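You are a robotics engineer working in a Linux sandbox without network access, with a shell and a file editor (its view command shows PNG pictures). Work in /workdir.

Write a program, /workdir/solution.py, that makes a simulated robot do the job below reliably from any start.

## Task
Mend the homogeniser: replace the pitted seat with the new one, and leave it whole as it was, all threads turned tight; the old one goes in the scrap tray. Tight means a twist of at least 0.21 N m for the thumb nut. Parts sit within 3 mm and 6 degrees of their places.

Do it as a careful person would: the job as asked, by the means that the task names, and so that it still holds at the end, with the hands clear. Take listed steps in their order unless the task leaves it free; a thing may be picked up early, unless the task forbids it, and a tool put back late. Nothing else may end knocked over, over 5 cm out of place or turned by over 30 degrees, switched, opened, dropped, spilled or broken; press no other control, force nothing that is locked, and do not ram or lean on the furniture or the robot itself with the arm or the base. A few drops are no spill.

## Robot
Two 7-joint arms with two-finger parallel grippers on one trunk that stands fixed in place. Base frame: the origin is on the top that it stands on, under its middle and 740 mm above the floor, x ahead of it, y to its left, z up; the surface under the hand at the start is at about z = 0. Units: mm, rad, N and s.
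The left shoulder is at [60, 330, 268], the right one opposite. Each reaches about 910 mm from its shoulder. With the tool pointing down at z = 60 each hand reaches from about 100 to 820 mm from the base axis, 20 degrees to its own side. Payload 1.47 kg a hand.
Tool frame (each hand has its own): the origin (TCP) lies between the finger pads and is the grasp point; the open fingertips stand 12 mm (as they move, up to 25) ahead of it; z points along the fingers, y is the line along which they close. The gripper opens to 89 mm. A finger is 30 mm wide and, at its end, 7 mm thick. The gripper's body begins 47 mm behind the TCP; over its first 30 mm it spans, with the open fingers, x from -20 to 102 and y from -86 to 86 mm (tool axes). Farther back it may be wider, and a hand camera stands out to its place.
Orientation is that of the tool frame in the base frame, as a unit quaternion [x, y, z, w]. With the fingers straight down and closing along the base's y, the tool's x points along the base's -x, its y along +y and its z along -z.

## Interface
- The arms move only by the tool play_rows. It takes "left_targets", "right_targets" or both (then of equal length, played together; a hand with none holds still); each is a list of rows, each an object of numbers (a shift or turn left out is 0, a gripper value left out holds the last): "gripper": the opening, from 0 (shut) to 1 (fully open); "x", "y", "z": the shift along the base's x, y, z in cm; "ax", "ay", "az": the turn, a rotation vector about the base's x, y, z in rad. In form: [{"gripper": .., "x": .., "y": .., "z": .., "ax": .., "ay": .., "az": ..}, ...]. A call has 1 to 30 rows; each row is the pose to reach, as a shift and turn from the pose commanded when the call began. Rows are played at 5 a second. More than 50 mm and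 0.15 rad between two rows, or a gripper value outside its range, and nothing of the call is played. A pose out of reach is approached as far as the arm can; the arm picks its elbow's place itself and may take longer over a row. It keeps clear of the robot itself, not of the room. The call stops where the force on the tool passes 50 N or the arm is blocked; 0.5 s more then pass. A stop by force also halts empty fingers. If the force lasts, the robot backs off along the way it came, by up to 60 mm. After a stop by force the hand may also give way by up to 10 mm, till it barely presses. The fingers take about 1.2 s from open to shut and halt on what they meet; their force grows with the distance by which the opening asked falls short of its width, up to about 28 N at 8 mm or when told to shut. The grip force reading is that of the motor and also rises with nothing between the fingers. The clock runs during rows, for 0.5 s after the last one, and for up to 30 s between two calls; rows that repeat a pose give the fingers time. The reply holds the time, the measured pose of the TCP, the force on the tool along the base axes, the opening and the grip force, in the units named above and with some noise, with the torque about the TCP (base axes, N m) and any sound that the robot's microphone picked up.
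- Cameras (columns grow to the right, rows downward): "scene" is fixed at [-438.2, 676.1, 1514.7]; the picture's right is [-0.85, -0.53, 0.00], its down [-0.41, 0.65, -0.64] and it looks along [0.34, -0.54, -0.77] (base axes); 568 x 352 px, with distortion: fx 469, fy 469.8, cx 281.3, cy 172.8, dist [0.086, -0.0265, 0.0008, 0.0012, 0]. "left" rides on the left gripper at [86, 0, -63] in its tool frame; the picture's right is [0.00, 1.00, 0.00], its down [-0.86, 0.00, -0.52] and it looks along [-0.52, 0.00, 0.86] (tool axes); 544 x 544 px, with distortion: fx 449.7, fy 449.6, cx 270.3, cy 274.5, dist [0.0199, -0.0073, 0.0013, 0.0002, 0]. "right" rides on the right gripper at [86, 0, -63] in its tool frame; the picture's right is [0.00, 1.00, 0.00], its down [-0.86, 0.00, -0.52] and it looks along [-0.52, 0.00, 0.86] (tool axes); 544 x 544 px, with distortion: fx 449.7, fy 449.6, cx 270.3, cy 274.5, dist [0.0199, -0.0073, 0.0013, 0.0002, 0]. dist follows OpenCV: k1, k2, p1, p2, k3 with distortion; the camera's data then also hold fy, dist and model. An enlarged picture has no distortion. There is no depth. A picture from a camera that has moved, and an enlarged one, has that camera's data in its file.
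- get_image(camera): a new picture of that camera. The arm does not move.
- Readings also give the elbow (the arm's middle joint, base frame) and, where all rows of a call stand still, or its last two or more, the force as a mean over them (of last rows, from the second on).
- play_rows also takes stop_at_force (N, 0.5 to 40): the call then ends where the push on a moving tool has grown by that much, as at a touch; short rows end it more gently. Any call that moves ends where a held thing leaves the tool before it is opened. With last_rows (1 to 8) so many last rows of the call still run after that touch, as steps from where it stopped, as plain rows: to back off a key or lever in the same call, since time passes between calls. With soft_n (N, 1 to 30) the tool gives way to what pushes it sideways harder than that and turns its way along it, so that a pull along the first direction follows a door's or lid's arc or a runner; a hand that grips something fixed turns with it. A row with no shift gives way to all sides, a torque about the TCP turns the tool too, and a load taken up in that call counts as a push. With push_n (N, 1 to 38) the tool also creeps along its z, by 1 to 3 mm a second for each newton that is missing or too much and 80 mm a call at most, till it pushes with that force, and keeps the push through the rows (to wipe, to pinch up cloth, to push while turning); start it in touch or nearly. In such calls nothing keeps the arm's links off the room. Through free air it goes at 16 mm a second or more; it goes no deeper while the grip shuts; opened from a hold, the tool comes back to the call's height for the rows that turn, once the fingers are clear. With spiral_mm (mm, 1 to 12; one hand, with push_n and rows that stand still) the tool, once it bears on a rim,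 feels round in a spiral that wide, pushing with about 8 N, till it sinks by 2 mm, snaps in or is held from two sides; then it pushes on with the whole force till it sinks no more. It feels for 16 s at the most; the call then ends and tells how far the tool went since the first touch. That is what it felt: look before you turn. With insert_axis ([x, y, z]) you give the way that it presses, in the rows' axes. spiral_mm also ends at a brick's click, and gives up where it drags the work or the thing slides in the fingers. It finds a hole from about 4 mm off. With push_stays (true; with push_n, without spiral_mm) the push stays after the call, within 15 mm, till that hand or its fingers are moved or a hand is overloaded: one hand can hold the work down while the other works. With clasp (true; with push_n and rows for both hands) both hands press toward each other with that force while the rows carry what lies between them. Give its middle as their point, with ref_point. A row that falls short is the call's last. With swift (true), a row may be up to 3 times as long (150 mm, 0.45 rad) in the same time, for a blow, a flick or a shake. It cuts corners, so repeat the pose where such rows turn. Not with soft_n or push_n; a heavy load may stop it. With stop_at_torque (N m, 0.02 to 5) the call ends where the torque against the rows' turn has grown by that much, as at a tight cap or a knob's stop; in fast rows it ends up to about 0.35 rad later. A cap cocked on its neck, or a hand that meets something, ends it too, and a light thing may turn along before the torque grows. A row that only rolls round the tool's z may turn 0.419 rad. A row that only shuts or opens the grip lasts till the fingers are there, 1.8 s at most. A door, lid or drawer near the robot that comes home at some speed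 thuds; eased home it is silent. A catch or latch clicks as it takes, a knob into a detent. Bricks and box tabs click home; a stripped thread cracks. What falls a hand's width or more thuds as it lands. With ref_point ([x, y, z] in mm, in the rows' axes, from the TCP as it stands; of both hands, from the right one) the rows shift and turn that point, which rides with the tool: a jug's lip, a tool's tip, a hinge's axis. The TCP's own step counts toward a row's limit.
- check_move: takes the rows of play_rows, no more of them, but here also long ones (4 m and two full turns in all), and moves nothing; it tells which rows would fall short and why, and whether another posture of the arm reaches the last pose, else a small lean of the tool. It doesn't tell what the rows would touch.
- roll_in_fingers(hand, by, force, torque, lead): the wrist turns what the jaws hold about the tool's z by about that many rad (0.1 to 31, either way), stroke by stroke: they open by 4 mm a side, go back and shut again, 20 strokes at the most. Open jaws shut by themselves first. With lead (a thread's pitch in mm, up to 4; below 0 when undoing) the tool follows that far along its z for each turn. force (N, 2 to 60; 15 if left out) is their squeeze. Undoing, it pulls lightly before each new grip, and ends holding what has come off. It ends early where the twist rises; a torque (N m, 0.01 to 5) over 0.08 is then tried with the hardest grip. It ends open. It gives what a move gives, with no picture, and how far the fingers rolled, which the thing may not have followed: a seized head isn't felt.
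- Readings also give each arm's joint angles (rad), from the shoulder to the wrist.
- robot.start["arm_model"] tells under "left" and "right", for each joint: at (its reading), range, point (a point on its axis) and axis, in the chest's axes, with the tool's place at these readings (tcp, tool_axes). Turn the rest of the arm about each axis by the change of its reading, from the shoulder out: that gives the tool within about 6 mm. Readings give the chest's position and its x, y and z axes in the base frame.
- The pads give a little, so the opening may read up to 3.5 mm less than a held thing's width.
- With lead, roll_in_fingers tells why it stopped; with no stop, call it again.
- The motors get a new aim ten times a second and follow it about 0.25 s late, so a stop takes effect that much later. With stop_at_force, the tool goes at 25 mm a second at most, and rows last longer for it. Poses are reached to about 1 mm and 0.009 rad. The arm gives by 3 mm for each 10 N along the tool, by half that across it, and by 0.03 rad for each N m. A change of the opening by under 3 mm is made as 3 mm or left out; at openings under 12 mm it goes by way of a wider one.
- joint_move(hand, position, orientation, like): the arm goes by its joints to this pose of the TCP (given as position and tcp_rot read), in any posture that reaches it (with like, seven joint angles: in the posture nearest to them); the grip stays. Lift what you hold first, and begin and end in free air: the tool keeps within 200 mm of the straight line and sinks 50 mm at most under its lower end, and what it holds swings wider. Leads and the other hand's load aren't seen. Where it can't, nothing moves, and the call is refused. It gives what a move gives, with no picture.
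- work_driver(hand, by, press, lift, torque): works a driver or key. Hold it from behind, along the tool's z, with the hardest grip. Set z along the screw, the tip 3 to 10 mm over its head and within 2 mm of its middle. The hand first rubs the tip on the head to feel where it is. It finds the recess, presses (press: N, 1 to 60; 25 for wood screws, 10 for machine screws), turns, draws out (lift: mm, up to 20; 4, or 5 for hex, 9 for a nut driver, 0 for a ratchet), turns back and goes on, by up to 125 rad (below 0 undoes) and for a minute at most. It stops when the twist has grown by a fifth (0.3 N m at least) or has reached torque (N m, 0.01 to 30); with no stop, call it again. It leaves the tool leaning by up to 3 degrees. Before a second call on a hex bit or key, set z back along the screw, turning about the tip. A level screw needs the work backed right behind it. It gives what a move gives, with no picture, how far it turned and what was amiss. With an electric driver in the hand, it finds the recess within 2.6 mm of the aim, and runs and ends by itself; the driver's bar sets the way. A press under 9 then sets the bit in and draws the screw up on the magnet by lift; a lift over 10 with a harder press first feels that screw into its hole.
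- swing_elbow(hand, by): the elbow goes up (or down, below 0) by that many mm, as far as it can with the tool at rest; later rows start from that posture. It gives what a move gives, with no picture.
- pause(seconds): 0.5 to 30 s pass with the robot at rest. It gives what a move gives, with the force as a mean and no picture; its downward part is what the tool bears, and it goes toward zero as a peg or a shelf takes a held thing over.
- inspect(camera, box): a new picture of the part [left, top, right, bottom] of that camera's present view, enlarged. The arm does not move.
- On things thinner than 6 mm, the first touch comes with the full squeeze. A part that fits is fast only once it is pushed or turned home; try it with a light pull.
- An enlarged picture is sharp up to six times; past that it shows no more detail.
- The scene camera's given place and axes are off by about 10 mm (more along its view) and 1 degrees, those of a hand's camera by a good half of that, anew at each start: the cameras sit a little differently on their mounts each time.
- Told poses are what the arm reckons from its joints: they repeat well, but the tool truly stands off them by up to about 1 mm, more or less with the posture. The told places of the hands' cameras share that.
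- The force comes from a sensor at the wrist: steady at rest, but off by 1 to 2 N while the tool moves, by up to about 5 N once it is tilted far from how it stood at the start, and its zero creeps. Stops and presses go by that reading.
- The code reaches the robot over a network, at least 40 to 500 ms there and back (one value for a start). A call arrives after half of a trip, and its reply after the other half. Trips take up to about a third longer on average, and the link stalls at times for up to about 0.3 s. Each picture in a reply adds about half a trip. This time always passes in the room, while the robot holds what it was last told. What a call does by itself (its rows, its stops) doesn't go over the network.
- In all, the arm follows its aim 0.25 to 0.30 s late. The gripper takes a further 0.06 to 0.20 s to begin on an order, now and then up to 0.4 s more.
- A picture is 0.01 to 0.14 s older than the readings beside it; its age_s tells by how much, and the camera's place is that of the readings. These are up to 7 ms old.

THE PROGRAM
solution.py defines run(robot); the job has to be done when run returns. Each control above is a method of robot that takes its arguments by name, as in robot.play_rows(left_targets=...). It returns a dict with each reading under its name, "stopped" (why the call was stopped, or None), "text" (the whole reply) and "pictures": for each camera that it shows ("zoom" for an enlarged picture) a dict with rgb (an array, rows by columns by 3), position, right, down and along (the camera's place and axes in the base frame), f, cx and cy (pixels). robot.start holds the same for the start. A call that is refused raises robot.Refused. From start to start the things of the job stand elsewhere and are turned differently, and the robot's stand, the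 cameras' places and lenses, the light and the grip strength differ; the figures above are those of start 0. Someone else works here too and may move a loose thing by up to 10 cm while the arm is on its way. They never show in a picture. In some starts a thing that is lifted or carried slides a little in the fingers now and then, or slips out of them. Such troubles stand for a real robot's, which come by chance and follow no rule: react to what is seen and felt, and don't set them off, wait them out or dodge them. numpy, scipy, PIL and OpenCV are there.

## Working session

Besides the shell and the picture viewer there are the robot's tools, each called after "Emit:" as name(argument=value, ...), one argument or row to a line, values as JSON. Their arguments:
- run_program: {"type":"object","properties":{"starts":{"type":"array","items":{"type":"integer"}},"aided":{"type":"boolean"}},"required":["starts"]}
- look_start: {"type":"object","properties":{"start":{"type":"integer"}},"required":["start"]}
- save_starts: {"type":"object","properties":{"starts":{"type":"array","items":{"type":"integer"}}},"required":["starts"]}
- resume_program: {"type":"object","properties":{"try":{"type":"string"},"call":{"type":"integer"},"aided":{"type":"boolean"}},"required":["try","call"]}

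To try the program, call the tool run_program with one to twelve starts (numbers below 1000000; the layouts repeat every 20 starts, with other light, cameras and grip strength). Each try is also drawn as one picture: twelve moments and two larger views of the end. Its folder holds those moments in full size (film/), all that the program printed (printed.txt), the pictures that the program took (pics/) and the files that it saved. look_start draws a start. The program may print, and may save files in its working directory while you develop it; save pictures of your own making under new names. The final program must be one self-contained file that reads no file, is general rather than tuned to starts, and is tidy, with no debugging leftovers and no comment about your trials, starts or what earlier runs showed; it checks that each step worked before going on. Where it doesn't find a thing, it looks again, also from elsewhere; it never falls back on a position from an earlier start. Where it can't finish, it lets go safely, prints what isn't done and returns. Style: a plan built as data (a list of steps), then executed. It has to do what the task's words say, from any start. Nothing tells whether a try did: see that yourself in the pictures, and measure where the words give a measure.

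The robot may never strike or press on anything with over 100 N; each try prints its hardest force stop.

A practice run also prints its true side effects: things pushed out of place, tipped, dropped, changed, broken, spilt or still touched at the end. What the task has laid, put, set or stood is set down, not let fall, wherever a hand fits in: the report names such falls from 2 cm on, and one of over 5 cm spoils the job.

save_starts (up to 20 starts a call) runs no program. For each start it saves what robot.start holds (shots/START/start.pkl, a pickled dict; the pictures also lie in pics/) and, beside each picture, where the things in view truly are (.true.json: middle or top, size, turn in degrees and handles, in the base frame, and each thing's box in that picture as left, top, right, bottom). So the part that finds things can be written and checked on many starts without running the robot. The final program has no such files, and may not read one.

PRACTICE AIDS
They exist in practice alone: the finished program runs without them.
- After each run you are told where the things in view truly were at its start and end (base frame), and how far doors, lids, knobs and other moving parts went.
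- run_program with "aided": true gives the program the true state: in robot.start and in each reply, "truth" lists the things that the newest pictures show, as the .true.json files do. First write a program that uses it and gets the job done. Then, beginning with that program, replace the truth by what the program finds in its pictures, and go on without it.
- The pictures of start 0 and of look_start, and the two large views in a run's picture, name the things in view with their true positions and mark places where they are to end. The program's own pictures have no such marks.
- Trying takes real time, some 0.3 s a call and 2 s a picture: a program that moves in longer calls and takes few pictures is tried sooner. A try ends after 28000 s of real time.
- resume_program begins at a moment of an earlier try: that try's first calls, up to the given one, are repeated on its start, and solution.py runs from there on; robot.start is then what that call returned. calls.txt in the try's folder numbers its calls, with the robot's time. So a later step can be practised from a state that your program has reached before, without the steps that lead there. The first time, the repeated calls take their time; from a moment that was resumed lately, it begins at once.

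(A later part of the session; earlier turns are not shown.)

```bash
cd /workdir && ls -la . dev src runs | head -100 && cat src/a_vision.py
```

```text
.:
total 52
drwxr-xr-x  8 agent agent 4096 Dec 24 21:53 .
drwxr-xr-x 22 root  root  4096 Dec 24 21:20 ..
drwxr-xr-x  2 agent agent 4096 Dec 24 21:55 dev
-rw-r--r--  1 agent agent  121 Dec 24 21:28 last.sh
-rw-r--r--  1 agent agent  559 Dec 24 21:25 mont.py
drwxr-xr-x  2 agent agent 4096 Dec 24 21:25 pics
drwxr-xr-x 17 agent agent 4096 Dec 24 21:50 runs
drwxr-xr-x 22 agent agent 4096 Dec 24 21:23 shots
-rw-r--r--  1 agent agent 5236 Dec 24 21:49 solution.py
drwxr-xr-x  2 agent agent 4096 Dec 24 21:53 src
drwxr-xr-x  3 agent agent 4096 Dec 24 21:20 start0
-rw-r--r--  1 agent agent  898 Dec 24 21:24 summ.py

dev:
total 277548
drwxr-xr-x 2 agent agent      4096 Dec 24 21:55 .
drwxr-xr-x 8 agent agent      4096 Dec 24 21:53 ..
-rw-r--r-- 1 agent agent      1090 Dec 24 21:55 dims.py
-rw-r--r-- 1 agent agent       906 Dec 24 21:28 e1.py
-rw-r--r-- 1 agent agent       373 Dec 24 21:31 e2.py
-rw-r--r-- 1 agent agent      1227 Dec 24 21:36 e3.py
-rw-r--r-- 1 agent agent      1173 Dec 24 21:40 e4.py
-rw-r--r-- 1 agent agent      1361 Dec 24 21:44 e5.py
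-rw-r--r-- 1 agent agent      1773 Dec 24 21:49 e6.py
-rw-r--r-- 1 agent agent 284148288 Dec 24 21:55 fits.pkl
-rw-r--r-- 1 agent agent       118 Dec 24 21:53 head.py
-rw-r--r-- 1 agent agent      3463 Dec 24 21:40 lib0.py
-rw-r--r-- 1 agent agent      2974 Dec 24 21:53 t1.py
-rw-r--r-- 1 agent agent       922 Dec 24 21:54 t2.py
-rw-r--r-- 1 agent agent      1023 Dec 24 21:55 t3.py

runs:
total 68
drwxr-xr-x 17 agent agent 4096 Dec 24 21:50 .
drwxr-xr-x  8 agent agent 4096 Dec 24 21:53 ..
drwxr-xr-x  4 agent agent 4096 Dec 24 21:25 002_start19
drwxr-xr-x  4 agent agent 4096 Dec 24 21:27 003_start6
drwxr-xr-x  4 agent agent 4096 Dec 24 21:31 004_start6
drwxr-xr-x  4 agent agent 4096 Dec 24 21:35 005_start6
drwxr-xr-x  4 agent agent 4096 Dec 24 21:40 006_start6
drwxr-xr-x  4 agent agent 4096 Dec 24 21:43 007_start6
drwxr-xr-x  4 agent agent 4096 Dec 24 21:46 008_start6
drwxr-xr-x  4 agent agent 4096 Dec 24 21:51 009_start10
drwxr-xr-x  4 agent agent 4096 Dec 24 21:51 009_start12
drwxr-xr-x  4 agent agent 4096 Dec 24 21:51 009_start14
drwxr-xr-x  4 agent agent 4096 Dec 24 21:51 009_start15
drwxr-xr-x  4 agent agent 4096 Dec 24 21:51 009_start17
drwxr-xr-x  4 agent agent 4096 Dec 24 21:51 009_start3
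drwxr-xr-x  4 agent agent 4096 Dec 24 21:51 009_start5
drwxr-xr-x  4 agent agent 4096 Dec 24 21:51 009_start9

src:
total 24
drwxr-xr-x 2 agent agent  4096 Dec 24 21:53 .
drwxr-xr-x 8 agent agent  4096 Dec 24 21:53 ..
-rw-r--r-- 1 agent agent 15407 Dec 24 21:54 a_vision.py
# ---------------------------------------------------------------- geometry

def frame(position=(0, 0, 0), rotation=None):
    """A 4 x 4 pose from a position and a rotation."""
    pose = np.eye(4)
    pose[:3, 3] = position
    if rotation is not None:
        pose[:3, :3] = rotation.as_matrix()
    return pose


def shift(x=0.0, y=0.0, z=0.0):
    return frame((x, y, z))


def spin(axis, degrees):
    return frame(rotation=Rotation.from_euler(axis, degrees, degrees=True))


def upright(x, y, z, yaw):
    return shift(x, y, z) @ spin("z", yaw)


def nudge(step):
    """The pose for a shift (mm) and a rotation vector (rad)."""
    return frame(step[:3], Rotation.from_rotvec(step[3:]))


def apply(pose, points):
    return np.asarray(points, float) @ pose[:3, :3].T + pose[:3, 3]


def wrap(degrees):
    return (degrees + 180.0) % 360.0 - 180.0


def yaw_of(pose):
    return np.degrees(np.arctan2(pose[1, 0], pose[0, 0]))


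def tilt_of(pose):
    return np.degrees(np.arccos(np.clip(pose[2, 2], -1, 1)))


def unit(vectors):
    return vectors / np.maximum(np.linalg.norm(vectors, axis=-1, keepdims=True), 1e-9)


def _slab(low, high, start, step):
    step = np.where(np.abs(step) < 1e-9, 1e-9, step)
    a, b = (low - start) / step, (high - start) / step
    return np.minimum(a, b), np.maximum(a, b)


def _circle(x, y, z, radius, spacing):
    angle = np.linspace(0, 2 * np.pi, max(16, int(2 * np.pi * radius / spacing)), endpoint=False)
    c, s = np.cos(angle), np.sin(angle)
    return np.c_[x + radius * c, y + radius * s, z + 0 * c], np.c_[-s, c, 0 * c]


def _line(start, end, spacing):
    start, end = np.asarray(start, float), np.asarray(end, float)
    count = max(2, int(np.linalg.norm(end - start) / spacing))
    share = (np.arange(count) + 0.5)[:, None] / count
    return start + share * (end - start), np.tile(unit(end - start), (count, 1))


class Box:
    """A solid box; weight says how much its edges count in a fit."""

    def __init__(self, length, width, foot, top, x=0.0, y=0.0, weight=1.0):
        self.low = np.array([x - length / 2, y - width / 2, foot])
        self.high = np.array([x + length / 2, y + width / 2, top])
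        self.weight = weight

    def edges(self, eye, spacing):
        lines = []
        for axis in range(3):
            others = [k for k in range(3) if k != axis]
            for ends in itertools.product((self.low, self.high), repeat=2):
                start, end = self.low.copy(), self.high.copy()
                for k, corner in zip(others, ends):
                    start[k] = end[k] = corner[k]
                lines.append(_line(start, end, 2 * spacing))
        return lines

    def hides(self, points, eye, grow):
        near, far = _slab(self.low - grow, self.high + grow, points, eye - points)
        return np.maximum(near.max(1), 0) < np.minimum(far.min(1), 1)

    def distance(self, points):
        return np.linalg.norm(np.maximum(np.maximum(self.low - points, points - self.high), 0), axis=-1)


class Round:
    """A solid cylinder along z, with an optional chamfer round its top."""

    def __init__(self, radius, foot, top, x=0.0, y=0.0, chamfer=0.0, weight=1.0):
        self.radius, self.foot, self.top, self.chamfer = radius, foot, top, chamfer
        self.centre = np.array([x, y])
        self.weight = weight

    def edges(self, eye, spacing):
        lines = [_circle(*self.centre, self.foot, self.radius, spacing),
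                 _circle(*self.centre, self.top, self.radius - self.chamfer, spacing)]
        towards = eye[:2] - self.centre
        reach = np.linalg.norm(towards)
        if reach > 1.2 * self.radius:
            for side in (-1, 1):
                angle = np.arctan2(towards[1], towards[0]) + side * np.arccos(self.radius / reach)
                x, y = self.centre + self.radius * np.array([np.cos(angle), np.sin(angle)])
                lines.append(_line((x, y, self.foot), (x, y, self.top - self.chamfer), spacing))
        return lines

    def hides(self, points, eye, grow):
        start, step = points[:, :2] - self.centre, (eye - points)[:, :2]
        a, b = np.maximum((step ** 2).sum(1), 1e-9), (start * step).sum(1)
        square = b ** 2 - a * ((start ** 2).sum(1) - (self.radius + grow) ** 2)
        root = np.sqrt(np.maximum(square, 0))
        near, far = _slab(self.foot - grow, self.top + grow, points[:, 2], eye[2] - points[:, 2])
        near, far = np.maximum(near, (-b - root) / a), np.minimum(far, (root - b) / a)
        return (square > 0) & (np.maximum(near, 0) < np.minimum(far, 1))

    def distance(self, points):
        radial = np.linalg.norm(points[..., :2] - self.centre, axis=-1) - self.radius
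        axial = np.maximum(self.foot - points[..., 2], points[..., 2] - self.top)
        return np.hypot(np.maximum(radial, 0), np.maximum(axial, 0))


class Hole:
    """The mouth of a hole in a face at the given height."""

    def __init__(self, radius, height, x=0.0, weight=1.0):
        self.radius, self.height, self.x, self.weight = radius, height, x, weight

    def edges(self, eye, spacing):
        return [_circle(self.x, 0.0, self.height, self.radius, spacing / 2)]

    def hides(self, points, eye, grow):
        return np.zeros(len(points), bool)

    def distance(self, points):
        return np.full(points.shape[:-1], np.inf)


def hidden(points, eye, bodies, grow=-0.15):
    """Which points the bodies, (shapes, pose) each, hide from the eye."""
    result = np.zeros(len(points), bool)
    for shapes, pose in bodies:
        back = np.linalg.inv(pose)
        local, local_eye = apply(back, points), apply(back, eye)
        for shape in shapes:
            result |= shape.hides(local, local_eye, grow)
    return result


# ---------------------------------------------------------------- seeing

class View:
    """A picture with the pose of its camera, corrected by the error of the camera's mount."""

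    def __init__(self, picture, mount=np.eye(4), screens=()):
        self.rgb = np.asarray(picture["rgb"])
        axes = Rotation.from_matrix(np.array([picture["right"], picture["down"], picture["along"]], float).T)
        self.told = frame(picture["position"], axes)
        self.pose = self.told @ mount
        self.focal = np.array([picture["f"], picture.get("fy", picture["f"])])
        self.centre = np.array([picture["cx"], picture["cy"]])
        self.distortion = np.asarray(picture.get("dist", np.zeros(5)), float)
        self.screens = list(screens)
        self.tones = cv2.GaussianBlur(np.sqrt(self.rgb.astype(np.float32) + 12.0), (0, 0), 0.8)

    @property
    def eye(self):
        return self.pose[:3, 3]

    def project(self, points, pose=None):
        pose = self.pose if pose is None else pose
        local = (np.asarray(points, float) - pose[:3, 3]) @ pose[:3, :3]
        depth = np.maximum(local[..., 2], 1.0)
        x, y = np.clip(local[..., 0] / depth, -1.5, 1.5), np.clip(local[..., 1] / depth, -1.5, 1.5)
        k1, k2, p1, p2, k3 = self.distortion
        square = x * x + y * y
        radial = 1 + square * (k1 + square * (k2 + square * k3))
        bent = np.stack([x * radial + 2 * p1 * x * y + p2 * (square + 2 * x * x),
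                         y * radial + 2 * p2 * x * y + p1 * (square + 2 * y * y)], -1)
        return bent * self.focal + self.centre

    def on_plane(self, pixels, height):
        """The points at the given height that the pixels show."""
        matrix = np.array([[self.focal[0], 0, self.centre[0]], [0, self.focal[1], self.centre[1]], [0, 0, 1]])
        flat = cv2.undistortPoints(np.asarray(pixels, float).reshape(-1, 1, 2), matrix, self.distortion)[:, 0]
        rays = np.c_[flat, np.ones(len(flat))] @ self.pose[:3, :3].T
        return self.eye + rays * ((height - self.eye[2]) / np.minimum(rays[:, 2], -1e-3))[:, None]

    def contains(self, pixels, border=3):
        height, width = self.rgb.shape[:2]
        return ((pixels >= border) & (pixels <= np.array([width, height]) - 1 - border)).all(-1)

    def shows(self, points):
        return self.contains(self.project(points)) & ~hidden(points, self.eye, self.screens, 0.5)

    def sample(self, pixels, image=None):
        image = self.tones if image is None else image
        pixels = pixels.astype(np.float32)
        return cv2.remap(image, pixels[..., 0], pixels[..., 1], cv2.INTER_LINEAR, borderMode=cv2.BORDER_REPLICATE)

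    def outline(self, shapes, pose, others=(), clip=True, spacing=1.0):
        """The edges of a body that this view would show: points in its frame, picture normals and weights."""
        eye = apply(np.linalg.inv(pose), self.eye)
        parts = [(p, t, np.full(len(p), shape.weight))
                 for shape in shapes if shape.weight for p, t in shape.edges(eye, spacing)]
        points, tangents, weights = (np.concatenate(column) for column in zip(*parts))
        placed = apply(pose, points)
        keep = ~hidden(placed, self.eye, [(shapes, pose), *others])
        if clip:
            keep &= self.shows(placed)
        points, tangents, placed = points[keep], tangents[keep], placed[keep]
        along = unit(self.project(apply(pose, points + 0.1 * tangents)) - self.project(placed))
        return points, np.c_[-along[:, 1], along[:, 0]], weights[keep]

    def nearest_edges(self, pixels, normals, reach):
        """For each pixel, how far along its normal the best edge lies, and how clear that is (0 to 1)."""
        offsets = np.arange(-np.ceil(reach) - 1.5, np.ceil(reach) + 1.6, 0.5)
        across = pixels[:, None] + offsets[None, :, None] * normals[:, None]
        sideways = np.c_[normals[:, 1], -normals[:, 0]][:, None]
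        profile = sum(self.sample(across + k * sideways) for k in (-1.2, 0, 1.2)) / 3
        slope = np.linalg.norm(profile[:, 2:] - profile[:, :-2], axis=2)
        before, here, after = slope[:, :-2], slope[:, 1:-1], slope[:, 2:]
        offsets = offsets[2:-2]
        clear = here / (here + EDGE_CONTRAST)
        merit = ((here >= before) & (here > after)) * clear * np.exp(-(offsets / reach) ** 2)
        rows, best = np.arange(len(pixels)), merit.argmax(1)
        before, here, after = before[rows, best], here[rows, best], after[rows, best]
        fine = 0.25 * (after - before) / np.maximum(2 * here - before - after, 1e-6)
        return offsets[best] + np.clip(fine, -0.25, 0.25), clear[rows, best] * (merit[rows, best] > 0)

    def grain(self, blur):
        """For each pixel, how clearly edges near it run one way (a vector at twice their normal's angle)."""
        dx = cv2.Sobel(self.tones, cv2.CV_32F, 1, 0, scale=0.125)
        dy = cv2.Sobel(self.tones, cv2.CV_32F, 0, 1, scale=0.125)
        xx, yy, xy = (dx * dx).sum(2), (dy * dy).sum(2), (dx * dy).sum(2)
        return cv2.GaussianBlur(np.dstack([xx - yy, 2 * xy]) / (xx + yy + EDGE_CONTRAST ** 2)[..., None], (0, 0), blur)


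EDGE_CONTRAST = 0.3


def search(view, shapes, poses, shifts, step, others=(), count=4, apart=12.0):
    """Slides the body, in each of the poses, by all the shifts and returns the few best placings."""
    range_mm = np.linalg.norm(poses[0][:3, 3] - view.eye)
    grain = view.grain(max(1.0, 0.6 * step * view.focal[0] / range_mm))
    found = []
    for pose in poses:
        points, normals, weights = view.outline(shapes, pose, others, clip=False)
        pick = np.linspace(0, len(points) - 1, min(len(points), 160)).astype(int)
        points, (nx, ny), weights = apply(pose, points[pick]), normals[pick].T, weights[pick]
        wanted = (np.c_[nx * nx - ny * ny, 2 * nx * ny] * weights[:, None] / max(weights.sum(), 1)).astype(np.float32)
        scores = np.zeros(len(shifts))
        for first in range(0, len(shifts) * bool(len(points)), 4000):
            pixels = view.project(points[None] + shifts[first:first + 4000, None])
            scores[first:first + 4000] = np.einsum(
                "spk,pk->s", view.sample(pixels, grain) * view.contains(pixels)[..., None], wanted)
        found += [(scores[k], shift(*shifts[k]) @ pose) for k in np.argsort(-scores)[:60]]
    best = []
    probe = np.array([[0, 0, 0], [20, 0, 0], [0, 0, 20]])
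    for _, pose in sorted(found, key=lambda item: -item[0]):
        if all(np.abs(apply(pose, probe) - apply(other, probe)).max() > apart for other in best):
            best.append(pose)
            if len(best) == count:
                break
    return best


def grid(half, step, half_z=0.0):
    """Shifts that cover a square, or a box, round the origin."""
    across = np.arange(-(half // step), half // step + 1) * step
    up = np.arange(-(half_z // (2 * step)), half_z // (2 * step) + 1) * 2 * step
    return np.array(list(itertools.product(across, across, up)), float)


def _slopes(project, pixels, normals):
    """How far the pixels move along their normals for each of the six parts of a nudge."""
    sizes = [1e-2] * 3 + [1e-4] * 3
    return np.array([((project(nudge(size * axis)) - pixels) * normals).sum(1) / size
                     for size, axis in zip(sizes, np.eye(6))]).T


def _log(pose):
    return np.r_[pose[:3, 3], Rotation.from_matrix(pose[:3, :3]).as_rotvec()]


def fit(views, shapes, pose, leeway, others=(), reaches=(5, 4, 3, 2, 1.5, 1.5), mount=None):
    """Draws a body's edges onto those in the views.

    leeway tells how far the pose may go along (mm) and about (degrees) the base's axes. With a mount, the
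    error of the camera's mount is found as well. Returns the pose, the share of its edges seen, and the mount.
    """
    spread = np.r_[leeway, MOUNT_LEEWAY if mount is not None else np.zeros(6)] * np.tile([1] * 3 + [np.pi / 180] * 3, 2)
    stiffness = 1 / np.maximum(spread, 1e-6) ** 2
    gone = np.r_[np.zeros(6), np.zeros(6) if mount is None else _log(mount)]
    support = 0.0
    for reach in reaches:
        slopes, misses, trust, weights = [], [], [], []
        pivot = shift(*pose[:3, 3])
        for view in views:
            points, normals, weight = view.outline(shapes, pose, others)
            if len(points) < 12:
                continue
            points = apply(pose, points)
            pixels = view.project(points)
            miss, clear = view.nearest_edges(pixels, normals, reach)
            slopes.append(np.c_[
                _slopes(lambda move: view.project(apply(pivot @ move, points - pose[:3, 3])), pixels, normals),
                _slopes(lambda move: view.project(points, view.pose @ move), pixels, normals)])
            misses.append(miss)
            trust.append(clear)
            weights.append(weight)
        if not slopes:
            return pose, 0.0, mount
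        slopes, misses, trust, weights = (np.concatenate(item) for item in (slopes, misses, trust, weights))
        step = np.zeros(12)
        for _ in range(8):
            heed = weights * trust ** 2 / (1 + ((misses - slopes @ step) / max(0.5, reach / 3)) ** 2)
            step = np.linalg.solve((slopes.T * heed) @ slopes + np.diag(stiffness),
                                   (slopes.T * heed) @ misses - stiffness * gone)
        gone += step
        support = np.average(np.minimum(trust / 0.5, 1) * (np.abs(misses - slopes @ step) < 1), weights=weights)
        pose = pivot @ nudge(step[:6]) @ np.linalg.inv(pivot) @ pose
        if mount is not None:
            mount = mount @ nudge(step[6:])
            for view in views:
                view.pose = view.told @ mount
    return pose, support, mount


MOUNT_LEEWAY = (6, 6, 6, 0.6, 0.6, 0.6)
```

```bash
cd /workdir && cat dev/head.py dev/lib0.py dev/t1.py dev/t2.py dev/dims.py dev/t3.py; cat summ.py; cat last.sh
```

```text
import itertools
import cv2
import numpy as np
from scipy import ndimage
from scipy.spatial.transform import Rotation
import numpy as np, json, pickle
from scipy.spatial.transform import Rotation as Rot
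from PIL import Image
np.set_printoptions(precision=2, suppress=True, linewidth=200)
DOWN = Rot.from_quat([0,1,0,0])
def yawrot(deg): return Rot.from_euler('z', deg, degrees=True)*DOWN
class Rig:
    def __init__(s, robot):
        s.r = robot; s.last = robot.start; s.truth = {}
        s.cmd = {}
        for h in ('left','right'): s.sync(h)
        s.note(robot.start)
    def sync(s,h):
        s.cmd[h] = (np.array(s.last[h+'_position'],float), Rot.from_quat(s.last[h+'_tcp_rot']))
    def note(s, r):
        if 'left_position' in r: s.last = r
        if r.get('truth'):
            for n in {t['name'] for t in r['truth']}:
                s.truth[n] = [t for t in r['truth'] if t['name']==n]
        return r
    def show(s,h,tag,r=None):
        r = r or s.last
        std = ('time','left_','right_','chest','left joints','right joints')
        extra = [l[:150] for l in r['text'].split('\n') if not l.startswith(std+('stopped',))]
        e = (Rot.from_quat(r[h+'_tcp_rot'])*DOWN.inv()).as_euler('ZYX',degrees=True)
        print(f"{r['time']:.1f} {tag} {h[0]} p={r[h+'_position']} e={e} F={r[h+'_contact_force']} T={r[h+'_ft_torque']} gap={r[h+'_finger_gap']} gf={r[h+'_grip_force']} {(r['stopped'] or '')[:60]} {extra or ''}")
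    def move(s,h,p=None,R=None,grip=None,step=35,hold=0,tag='move',**kw):
        p0,R0 = s.cmd[h]
        p = p0 if p is None else np.array(p,float); R = R0 if R is None else R
        d = p-p0; rv=(R*R0.inv()).as_rotvec()
        n = int(max(1,np.ceil(np.linalg.norm(d)/step),np.ceil(np.linalg.norm(rv)/0.14)))
        n = min(n,30-hold)
        rows=[dict(x=d[0]*k/n/10,y=d[1]*k/n/10,z=d[2]*k/n/10,ax=rv[0]*k/n,ay=rv[1]*k/n,az=rv[2]*k/n) for k in list(range(1,n+1))+[n]*hold]
        if grip is not None:
            for r in rows: r['gripper']=grip
        r = s.note(s.r.play_rows(**{h+'_targets':rows},**kw))
        s.cmd[h]=(p,R)
        if r['stopped'] or kw.get('push_n') or kw.get('soft_n'): s.sync(h)
        if tag not in ('go',) or r['stopped'] or 'reach' in r['text']: s.show(h,tag)
        return r
    def grip(s,h,g): return s.move(h,grip=g,tag='grip')
    def call(s,h,name,**kw):
        r = s.note(getattr(s.r,name)(**kw)); 
        if name!='pause': s.sync(h)
        s.show(h,name); return r
    def pic(s,c):
        r = s.note(s.r.get_image(camera=c)); return r['pictures'][c]
    def tr(s,*names):
        for n in names:
            for t in s.truth.get(n,[]): print('   ',n,t.get('centre'),t.get('yaw'),t.get('tilt'),t.get('foot_top_z'),t.get('size'))
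SH = {'left':np.array([60.,330.]),'right':np.array([60.,-330.])}
def wrap(a): return (a+180)%360-180
def bearing(h,p): return np.degrees(np.arctan2(p[1]-SH[h][1],p[0]-SH[h][0]))
def psi_of(R):
    x=R.apply([1,0,0]); return np.degrees(np.arctan2(x[1],x[0]))
def Rpsi(psi,tilt=0): return Rot.from_euler('z',psi+180,degrees=True)*DOWN*Rot.from_euler('y',tilt,degrees=True)
def go(s,h,p,psi,grip=None,tilt=0,tilt0=0):
    p0,R0=s.cmd[h]; p=np.array(p,float)
    j7=np.degrees(s.last[h+'_joint angles'][6])*(1 if h=='left' else -1)
    psi0=psi_of(R0)
    rho0=j7+wrap(psi0-bearing(h,p0)-j7); rho1=wrap(psi-bearing(h,p))
    dpsi=rho1-rho0+wrap(bearing(h,p)-bearing(h,p0))
    k=int(np.ceil(max(abs(dpsi),1)/150))
    for i in range(1,k+1):
        r=s.move(h,p0+(p-p0)*i/k,Rpsi(psi0+dpsi*i/k,tilt0+(tilt-tilt0)*i/k),grip=grip,tag='go')
    return r
Rig.go=go
exec(open('dev/head.py').read()); exec(open('src/a_vision.py').read())
import pickle,sys
from PIL import Image
np.set_printoptions(precision=2,suppress=True,linewidth=180)
def bodies(d):
    return [[Box(170,120,0,d['ph']),Box(d['bl'],d['bw'],d['ph'],30),Round(4,30,121,40,chamfer=1),Round(4,30,121,-40,chamfer=1)],
      [Box(106,38,30,58),Hole(5,58,40),Hole(5,58,-40)],[Box(106,26,94,106),Hole(d['yh'],106,0)],[Round(4,70,112,chamfer=1),Round(13,62,70)],[Round(10.5,70,94,weight=0)],
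      *[[Round(d['nr'],d['nf'],123,x),Round(8,106,d['nf'],x),Hole(d['nh'],123,x)] for x in (-40,40)]]
def calib(views,shapes,pose):
    mount=np.eye(4)
    for reach in (25,18,12,8,5,3,2,1.5,1.5):
        J=[];r=[];w=[]
        for v in views:
            v.pose=v.told@mount
            P,n,wt=v.outline(shapes,pose)
            px=v.project(apply(pose,P)); off,cl=v.nearest_edges(px,n,reach)
            cols=[]
            for k in range(6):
                e=np.zeros(6); e[k]=1e-2 if k<3 else 1e-4
                cols.append(((v.project(apply(pose,P),v.pose@nudge(e))-px)*n).sum(1)/e[k])
            for k in (0,1,5):
                e=np.zeros(6); e[k]=1e-2 if k<3 else 1e-4
                cols.append(((v.project(apply(pose@nudge(e),P))-px)*n).sum(1)/e[k])
            J.append(np.array(cols).T); r.append(off); w.append(wt*cl**2)
        J=np.vstack(J); r=np.concatenate(r); w=np.concatenate(w)
        x=np.zeros(9)
        for it in range(8):
            ww=w/(1+((r-J@x)/max(0.5,reach/4))**2)
            x=np.linalg.solve((J.T*ww)@J+np.diag([.1]*3+[1000]*3+[.01,.01,10]),(J.T*ww)@r)
        mount=mount@nudge(x[:6]); pose=pose@nudge([x[6],x[7],0,0,0,x[8]])
    for v in views: v.pose=v.told@mount
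    return mount,pose,(w*(abs(r)<0.7)).sum()/len(w)
def draw(v,bs,sc=3,box=None):
    im=cv2.resize(v.rgb,None,fx=sc,fy=sc,interpolation=cv2.INTER_CUBIC)
    for i,(sh,pose) in enumerate(bs):
        if not any(s.weight for s in sh): continue
        P,n,w=v.outline(sh,pose,bs[:i]+bs[i+1:],spacing=1.5)
        for p in (v.project(apply(pose,P))+.5)*sc-.5: cv2.circle(im,(int(round(p[0]*4)),int(round(p[1]*4))),4,(255,0,0),-1,cv2.LINE_AA,2)
    if box: im=im[box[1]*sc:box[3]*sc,box[0]*sc:box[2]*sc]
    return im
D=dict(ph=6,bl=110,bw=56,yh=5,nr=15,nf=111,nh=4)
if __name__=='__main__':
  for s in (17,10,12,15,5,3,9,14):
    L=pickle.load(open(f'runs/009_start{s}/log.pkl','rb'))
    for h in ('left','right'):
        E=[e for e in L if e['tag']=='cal' and e['hand']==h]
        t=E[0]['truth']['homogeniser block'][0]
        views=[View(e['pic']) for e in E]; sh=sum(bodies(D),[])
        m,pose,q=calib(views,sh,upright(*t['centre'][:2],0,t['yaw']))
        print(s,h,m[:3,3],np.degrees(Rotation.from_matrix(m[:3,:3]).as_rotvec()),pose[:2,3]-t['centre'][:2],round(yaw_of(pose)-t['yaw'],2),round(q,2))
        if s==12 and h=='left': Image.fromarray(np.hstack([draw(views[0],[(sh,pose)],2,(50,0,500,400)),draw(views[3],[(sh,pose)],2,(80,0,450,400))])).save('pics/a.png')
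__name__='x'
exec(open('dev/t1.py').read())
D=dict(ph=6,bl=110,bw=60,yh=5,nr=14.5,nf=111,nh=4.3)
out=[]
for s in (17,10,12,15,5,3,9,14):
    L=pickle.load(open(f'runs/009_start{s}/log.pkl','rb'))
    for h in ('left','right'):
        E=[e for e in L if e['tag']=='cal' and e['hand']==h]
        t=E[0]['truth']['homogeniser block'][0]
        views=[View(e['pic']) for e in E]; sh=sum(bodies(D),[])
        T=upright(*t['centre'][:2],0,t['yaw']); res=[]
        for v in views:
            c=search(v,sh,[T],grid(14,2,9),2,count=1)
            p,q,_=fit([v],sh,c[0],(5,5,5,1,1,1),reaches=(6,5,4,3,2,1.5,1.5))
            res.append(round(q,2)); out.append((s,h,v,p))
        print(s,h,res)
pickle.dump([(s,h,v.__dict__,p) for s,h,v,p in out],open('dev/fits.pkl','wb'))
a=out[16];b=out[19]
Image.fromarray(np.hstack([draw(a[2],[(sh,a[3])],3,(110,40,450,340)),draw(b[2],[(sh,b[3])],3,(160,0,400,300))])).save('pics/a.png')
def scan(data,make,D,keys,half=1.5,step=0.1,verbose=True):
    """data: list of (view,pose); make(D)->(shapes, {key:[indices]})"""
    for k in keys:
        vals=D[k]+np.arange(-half,half+1e-6,step); sc=[]
        base=make(D); 
        for val in vals:
            E=dict(D); E[k]=val; sh=make(E)
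            E2=dict(D); E2[k]=D[k]+0.123; sh2=make(E2)
            for a,b,c in zip(sh,base,sh2):
                if repr(b.__dict__)==repr(c.__dict__): a.weight=0
                else: a.weight=1
            tot=0;n=0
            for v,p,*oth in data:
                P,nr,w=v.outline(sh,p,*oth)
                if len(P)==0: continue
                px=v.project(apply(p,P))
                d=np.linalg.norm(v.sample((px+0.7*nr)[None])-v.sample((px-0.7*nr)[None]),axis=2)[0]
                tot+=np.mean(d/(d+1.5)); n+=1
            sc.append(tot/n)
        sc=np.array(sc); i=sc.argmax()
        if verbose: print(k,round(D[k],2),'->',round(vals[i],2),' '.join(f'{int(100*(x-sc.min())/(np.ptp(sc)+1e-9)/10.01)}' for x in sc).replace(' ',''),round(sc.max(),3))
        D[k]=float(vals[i])
__name__='x'
exec(open('dev/t1.py').read()); exec(open('dev/dims.py').read())
def make(d):
    return [Box(d['pl'],d['pw'],0,d['ph']),Box(d['bl'],d['bw'],d['ph'],d['bt']),Round(d['sr'],30,110,40),Round(d['sr'],30,110,-40),
      Box(106,38,30,58,weight=.3),Hole(d['gh'],58,40,weight=.3),Hole(d['gh'],58,-40,weight=.3),Box(106,26,94,106,weight=.3),Hole(d['yh'],106,0,weight=.3),Round(4,70,112,chamfer=1,weight=0),Round(13,d['cf'],70,weight=.1),Round(10.5,70,94,weight=0),
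      *sum([[Round(d['nr'],d['nf'],d['nt'],x),Round(8,106,d['nf'],x,weight=0),Hole(d['nh'],d['nt'],x)] for x in (-40,40)],[])]
D=dict(pl=170,pw=120,ph=6,bl=110,bw=60,bt=30,sr=4,gh=5,yh=5,nr=14.3,nf=111,nt=123,nh=4.2,cf=62)
data=[]
for s,h,d,p in pickle.load(open('dev/fits.pkl','rb'))[::3]:
    v=View.__new__(View); v.__dict__=d; data.append([v,p])
for it in range(2):
    scan(data,make,D,list(D),half=1.6 if it==0 else .8,step=.2 if it==0 else .1,verbose=it==1)
    for e in data: e[1],q,_=fit([e[0]],make(D),e[1],(5,5,5,1,1,1),reaches=(2,1.5,1.5))
import json,pickle
for s in range(20):
    d=pickle.load(open(f'shots/{s}/start.pkl','rb'))
    seen={}
    for c in ['scene','left','right']:
        t=json.load(open(f'shots/{s}/pics/000_{c}.true.json'))['things']
        for o in t:
            seen.setdefault(o['name'],o)
    def f(n):
        o=seen.get(n)
        if not o: return '      -      '
        c=o.get('centre',o.get('top'))
        return f"{c[0]:4.0f},{c[1]:5.0f},{o['yaw']:4.0f}"
    print(s,'L',[int(x) for x in d['left_position']],'R',[int(x) for x in d['right_position']],'|B',f('homogeniser block'),'|sp',f('spares tray'),'|seat',f('new seat'),'|scr',f('scrap'),'|lf',f('leaflet'),'|g',f('glove pack'),'|w',f('wipes pack'), [n for n in seen if n not in ('homogeniser block','spares tray','new seat','scrap','leaflet','glove pack','wipes pack','valve guide','valve plunger','valve spring','yoke','thumb nut','scrap tray')])
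D=$(ls -d /workdir/runs/* | sort -t/ -k4 -n | tail -1); echo $D; cat $D/printed.txt; ls $D/pics | grep png | tr '\n' ' '
```

```bash
cd /workdir && nproc && free -g && sed -i 's|sc.append(tot/n)|sc.append(tot/max(n,1))|' dev/dims.py && time python3 dev/t3.py; python3 summ.py; cat dev/e5.py dev/e4.py dev/e6.py
```

```text
2
               total        used        free      shared  buff/cache   available
Mem:               3           0           3           0           0           3
Swap:              0           0           0
pl 170.0 -> 170.1 01457889999998876 0.379
pw 120.2 -> 120.2 01357899999988765 0.379
ph 7.6 -> 8.4 01234567788999999 0.446
bl 111.6 -> 111.8 02456789999999875 0.544
bw 59.8 -> 59.8 02467899999886542 0.544
bt 29.4 -> 29.4 35678999998875420 0.544
sr 5.0 -> 5.0 21357899998764310 0.494
gh 5.0 -> 5.0 00000009999998766 0.586
yh 5.6 -> 5.5 45567899998764310 0.644
nr 14.3 -> 14.4 02356789999987532 0.522
nf 111.4 -> 111.6 01346789999998865 0.523
nt 123.0 -> 122.9 35678999998765310 0.537
nh 4.2 -> 4.2 65556899999875320 0.572
cf 63.0 -> 62.7 67899999966543200 0.39
0 L [462, -30, 292] R [379, -468, 352] |B  173,  -30,-128 |sp  301,  215, -95 |seat       -       |scr  295, -658, -81 |lf  481, -296, -94 |g  585,  270, -90 |w  585, -670, -90 []
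1 L [390, -22, 385] R [382, -507, 333] |B  298, -115, -74 |sp       -       |seat  348,  299, -88 |scr  330, -428,-103 |lf  521,  -71, -83 |g       -       |w  635, -520, -90 []
2 L [318, -35, 386] R [360, -484, 337] |B  289, -150,-115 |sp       -       |seat       -       |scr  328, -466, -99 |lf  505, -133, -89 |g       -       |w  585, -570, -90 []
3 L [462, -24, 286] R [360, -373, 334] |B  334, -244,-123 |sp  357,  235, -88 |seat  349,  235, -88 |scr  372, -533, -64 |lf  583, -127, -98 |g       -       |w       -       []
4 L [389, -34, 305] R [348, -537, 350] |B  326, -195, -59 |sp       -       |seat       -       |scr  376, -442, -55 |lf  552,   26, -86 |g       -       |w  635, -520, -90 []
5 L [378, 103, 359] R [351, -171, 353] |B  184,   57,-148 |sp  394,  198,-108 |seat  387,  200,-108 |scr  334, -519, -59 |lf  589, -225, -87 |g       -       |w       -       []
6 L [318, -31, 387] R [334, -445, 379] |B  223, -121, -91 |sp       -       |seat  331,  217, -93 |scr  272, -617,-109 |lf  496, -107, -94 |g       -       |w       -       []
7 L [461, -31, 277] R [330, -367, 357] |B  336, -179,-136 |sp  381,  221, -91 |seat  373,  222, -91 |scr  347, -598,-123 |lf  598, -262, -89 |g  635,  270, -90 |w       -       []
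8 L [363, 507, 326] R [390, 28, 372] |B  324,  252, -95 |sp  380,  559, -92 |seat  372,  560, -92 |scr  317, -265, -84 |lf  555,  217, -87 |g  635,  620, -90 |w       -       []
9 L [389, -37, 298] R [397, -531, 387] |B  256, -240, -93 |sp  320,  272, -90 |seat  312,  273, -90 |scr  283, -561,-106 |lf  503, -150,-110 |g       -       |w  585, -620, -90 []
10 L [385, -74, 312] R [369, -523, 309] |B  233, -235, -96 |sp       -       |seat  298,  318, -90 |scr  314, -484,-108 |lf  475, -123, -99 |g       -       |w  585, -570, -90 []
11 L [350, 302, 370] R [384, -73, 304] |B  193,  137,-127 |sp  374,  317, -83 |seat  367,  315, -83 |scr  386, -439, -91 |lf  591, -160, -84 |g       -       |w       -       []
12 L [462, -3, 301] R [381, -347, 313] |B  166,   18,-135 |sp       -       |seat       -       |scr       -       |lf  455, -293, -99 |g  585,  270, -90 |w       -       []
13 L [363, 286, 332] R [384, -74, 327] |B  167,  138,-136 |sp  381,  345, -84 |seat  373,  344, -84 |scr       -       |lf  552, -124, -81 |g  635,  420, -90 |w       -       []
14 L [225, 694, 356] R [462, -16, 363] |B  361,  216, -65 |sp  341,  450, -86 |seat  333,  449, -86 |scr       -       |lf  581,  -11, -94 |g       -       |w       -       []
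15 L [403, 497, 313] R [462, 11, 333] |B  160,  135,-120 |sp  280,  615, -90 |seat  272,  615, -90 |scr  331, -265, -93 |lf  497,  261, -81 |g  585,  670, -90 |w  585, -270, -90 []
16 L [316, -51, 387] R [348, -523, 386] |B  234, -141,-119 |sp  352,  163, -89 |seat  344,  163, -89 |scr  391, -604, -67 |lf  529, -238, -81 |g       -       |w       -       []
17 L [386, 64, 299] R [354, -298, 343] |B  124,  -27, -92 |sp       -       |seat       -       |scr  343, -158,-113 |lf  537,  259,-102 |g       -       |w  585, -270, -90 []
18 L [366, 381, 313] R [462, 9, 300] |B  296,  233,-102 |sp  321,  528, -87 |seat  313,  528, -87 |scr  323, -277, -96 |lf  540,   52, -80 |g  585,  570, -90 |w       -       []
19 L [347, 181, 331] R [441, -138, 281] |B  157,   72,-126 |sp  308,  305, -93 |seat  300,  305, -93 |scr  322, -457, -73 |lf  545,   -2, -91 |g  585,  370, -90 |w       -       []
def run(robot):
    g = Rig(robot); h='right'
    ALL=('valve spring','valve plunger','valve guide','pitted seat','new seat')
    B=np.array([223.3,-121.,0])
    g.go(h,[330,-200,175],89)
    g.go(h,[330,-200,55],89)
    g.move(h,[330,-200,30],step=2,stop_at_force=3)
    g.grip(h,0.62)
    g.move(h,[330,-200,175],tag='go')
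    g.pic(h)
    g.go(h,B+[0,0,180],89,grip=0.45)
    g.pic(h)
    g.move(h,B+[0,0,80],step=10,stop_at_force=5)
    g.move(h,B+[0,0,56],step=2,stop_at_force=3)
    g.pic(h); g.pic('left')
    g.grip(h,0)
    g.move(h,B+[0,0,70],step=1,stop_at_force=20)
    g.pic(h); g.tr(*ALL)
    g.move(h,B+[0,0,160],tag='go')
    g.pic(h)
    g.go(h,[272,-500,160],0)
    g.go(h,[272,-617,50],0)
    g.pic(h)
    g.move(h,[272,-617,25],step=2,stop_at_force=3)
    g.grip(h,0.5)
    g.move(h,[272,-617,160],tag='go')
    g.pic(h); g.tr('pitted seat')
    h='left'
    g.go(h,[331,217,200],-90,tilt0=-25,grip=0.5)
    g.pic(h)
    g.go(h,[331,217,90],-90)
    g.pic(h); g.tr('new seat')
    g.move(h,[331,217,36],step=10,stop_at_force=3)
    g.pic(h)
    g.grip(h,0)
    g.pic(h)
    g.move(h,[331,217,160],tag='go')
    g.go(h,B+[0,0,160],-91)
    g.pic(h)
    g.move(h,B+[0,0,75],step=10,stop_at_force=3)
    g.pic(h); g.tr('new seat')
    g.move(h,B+[0,0,50],step=1,stop_at_force=3)
    g.call(h,'pause',seconds=0.5)
    g.pic(h); g.tr('new seat')
def run(robot):
    g = Rig(robot); h='right'
    ALL=('yoke','valve spring','valve plunger','valve guide','pitted seat')
    g.go(h,[330,-400,165],89)
    g.move(h,[330,-400,32],tag='go')
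    g.move(h,[330,-400,20],step=2,stop_at_force=3)
    g.grip(h,0.55)
    g.move(h,[330,-400,170],tag='go')
    B=np.array([223.3,-121.,0])
    g.go(h,B+[0,0,180],89)
    g.pic(h); g.pic('left')
    g.move(h,B+[0,0,118],step=10,stop_at_force=5)
    g.grip(h,0)
    g.pic(h); g.pic('left')
    g.move(h,B+[0,0,160],step=3,stop_at_force=10)
    g.pic(h); g.pic('left'); g.tr(*ALL)
    g.go(h,[260,-450,165],0)
    g.move(h,[260,-450,32],tag='go')
    g.move(h,[260,-450,15],step=2,stop_at_force=3)
    g.grip(h,0.62)
    g.move(h,[260,-450,180],tag='go')
    g.go(h,B+[0,0,180],89)
    g.pic(h); g.pic('left'); g.tr(*ALL)
    g.move(h,B+[0,0,80],step=10,stop_at_force=5)
    g.move(h,B+[0,0,66],step=2,stop_at_force=3)
    g.pic(h); g.pic('left')
    g.grip(h,0)
    g.pic(h); g.pic('left')
    g.move(h,B+[0,0,100],step=3,stop_at_force=15)
    g.pic('left'); g.tr(*ALL)
    g.move(h,B+[0,0,175],step=5,stop_at_force=15)
    g.pic(h); g.pic('left'); g.tr(*ALL)
    print(list(g.truth))
def run(robot):
    g = Rig(robot); log=[]
    def shot(h,tag,box=None):
        r = g.note(robot.get_image(camera=h) if box is None else robot.inspect(camera=h,box=box))
        log.append(dict(tag=tag,hand=h,pic=r['pictures'][h if box is None else 'zoom'],read={k:v for k,v in g.last.items() if k not in('pictures','truth','text')},truth=dict(g.truth),keys=list(r.keys())))
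    B = np.array(g.truth['homogeniser block'][0]['centre']); yaw = g.truth['homogeniser block'][0]['yaw']
    for h,s in (('left',1),('right',-1)):
        p=g.cmd[h][0]
        g.move(h,[min(p[0],380),p[1],420],tag='go')
    for h,s in (('left',1),('right',-1)):
        g.go(h,[330,470*s,420],0,tilt=25)
        shot(h,'survey')
    for h,s in (('left',1),('right',-1)):
        g.go(h,[300,130*s,420],0,tilt=25,tilt0=25)
        shot(h,'survey')
        psi=min((yaw,yaw+180),key=lambda a:abs(wrap(a-bearing(h,B))))
        g.go(h,[B[0],B[1],330],psi,tilt0=25)
        for d,z in ((-70,220),(70,220),(0,220),(0,175)):
            g.go(h,[B[0],B[1],z],psi+d)
            shot(h,'cal')
        print(h,psi,g.last[h+'_joint angles'],g.last[h+'_elbow'])
        def chk(p,ps,tag):
            p0,R0=g.cmd[h]; d=np.array(p)-p0; rv=(Rpsi(ps)*R0.inv()).as_rotvec()
            r=robot.check_move(**{h+'_targets':[dict(x=d[0]/10,y=d[1]/10,z=d[2]/10,ax=rv[0],ay=rv[1],az=rv[2],gripper=0.62)]})
            print(tag,r['text'][:300].replace('\n','|'),list(r.keys()))
        chk([B[0],B[1],55],psi,'seat')
        u=np.array([np.cos(np.radians(yaw)),np.sin(np.radians(yaw)),0])
        for sg in (1,-1):
            for d in (-90,90): chk(B*[1,1,0]+sg*40*u+[0,0,133],psi+d,f'nut{sg} {d}')
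        g.go(h,[B[0],B[1],330],psi)
        g.go(h,[260,500*s,400],40*s)
    pickle.dump(log,open('log.pkl','wb'))
real	0m15.987s
user	0m15.983s
sys	0m0.167s
```

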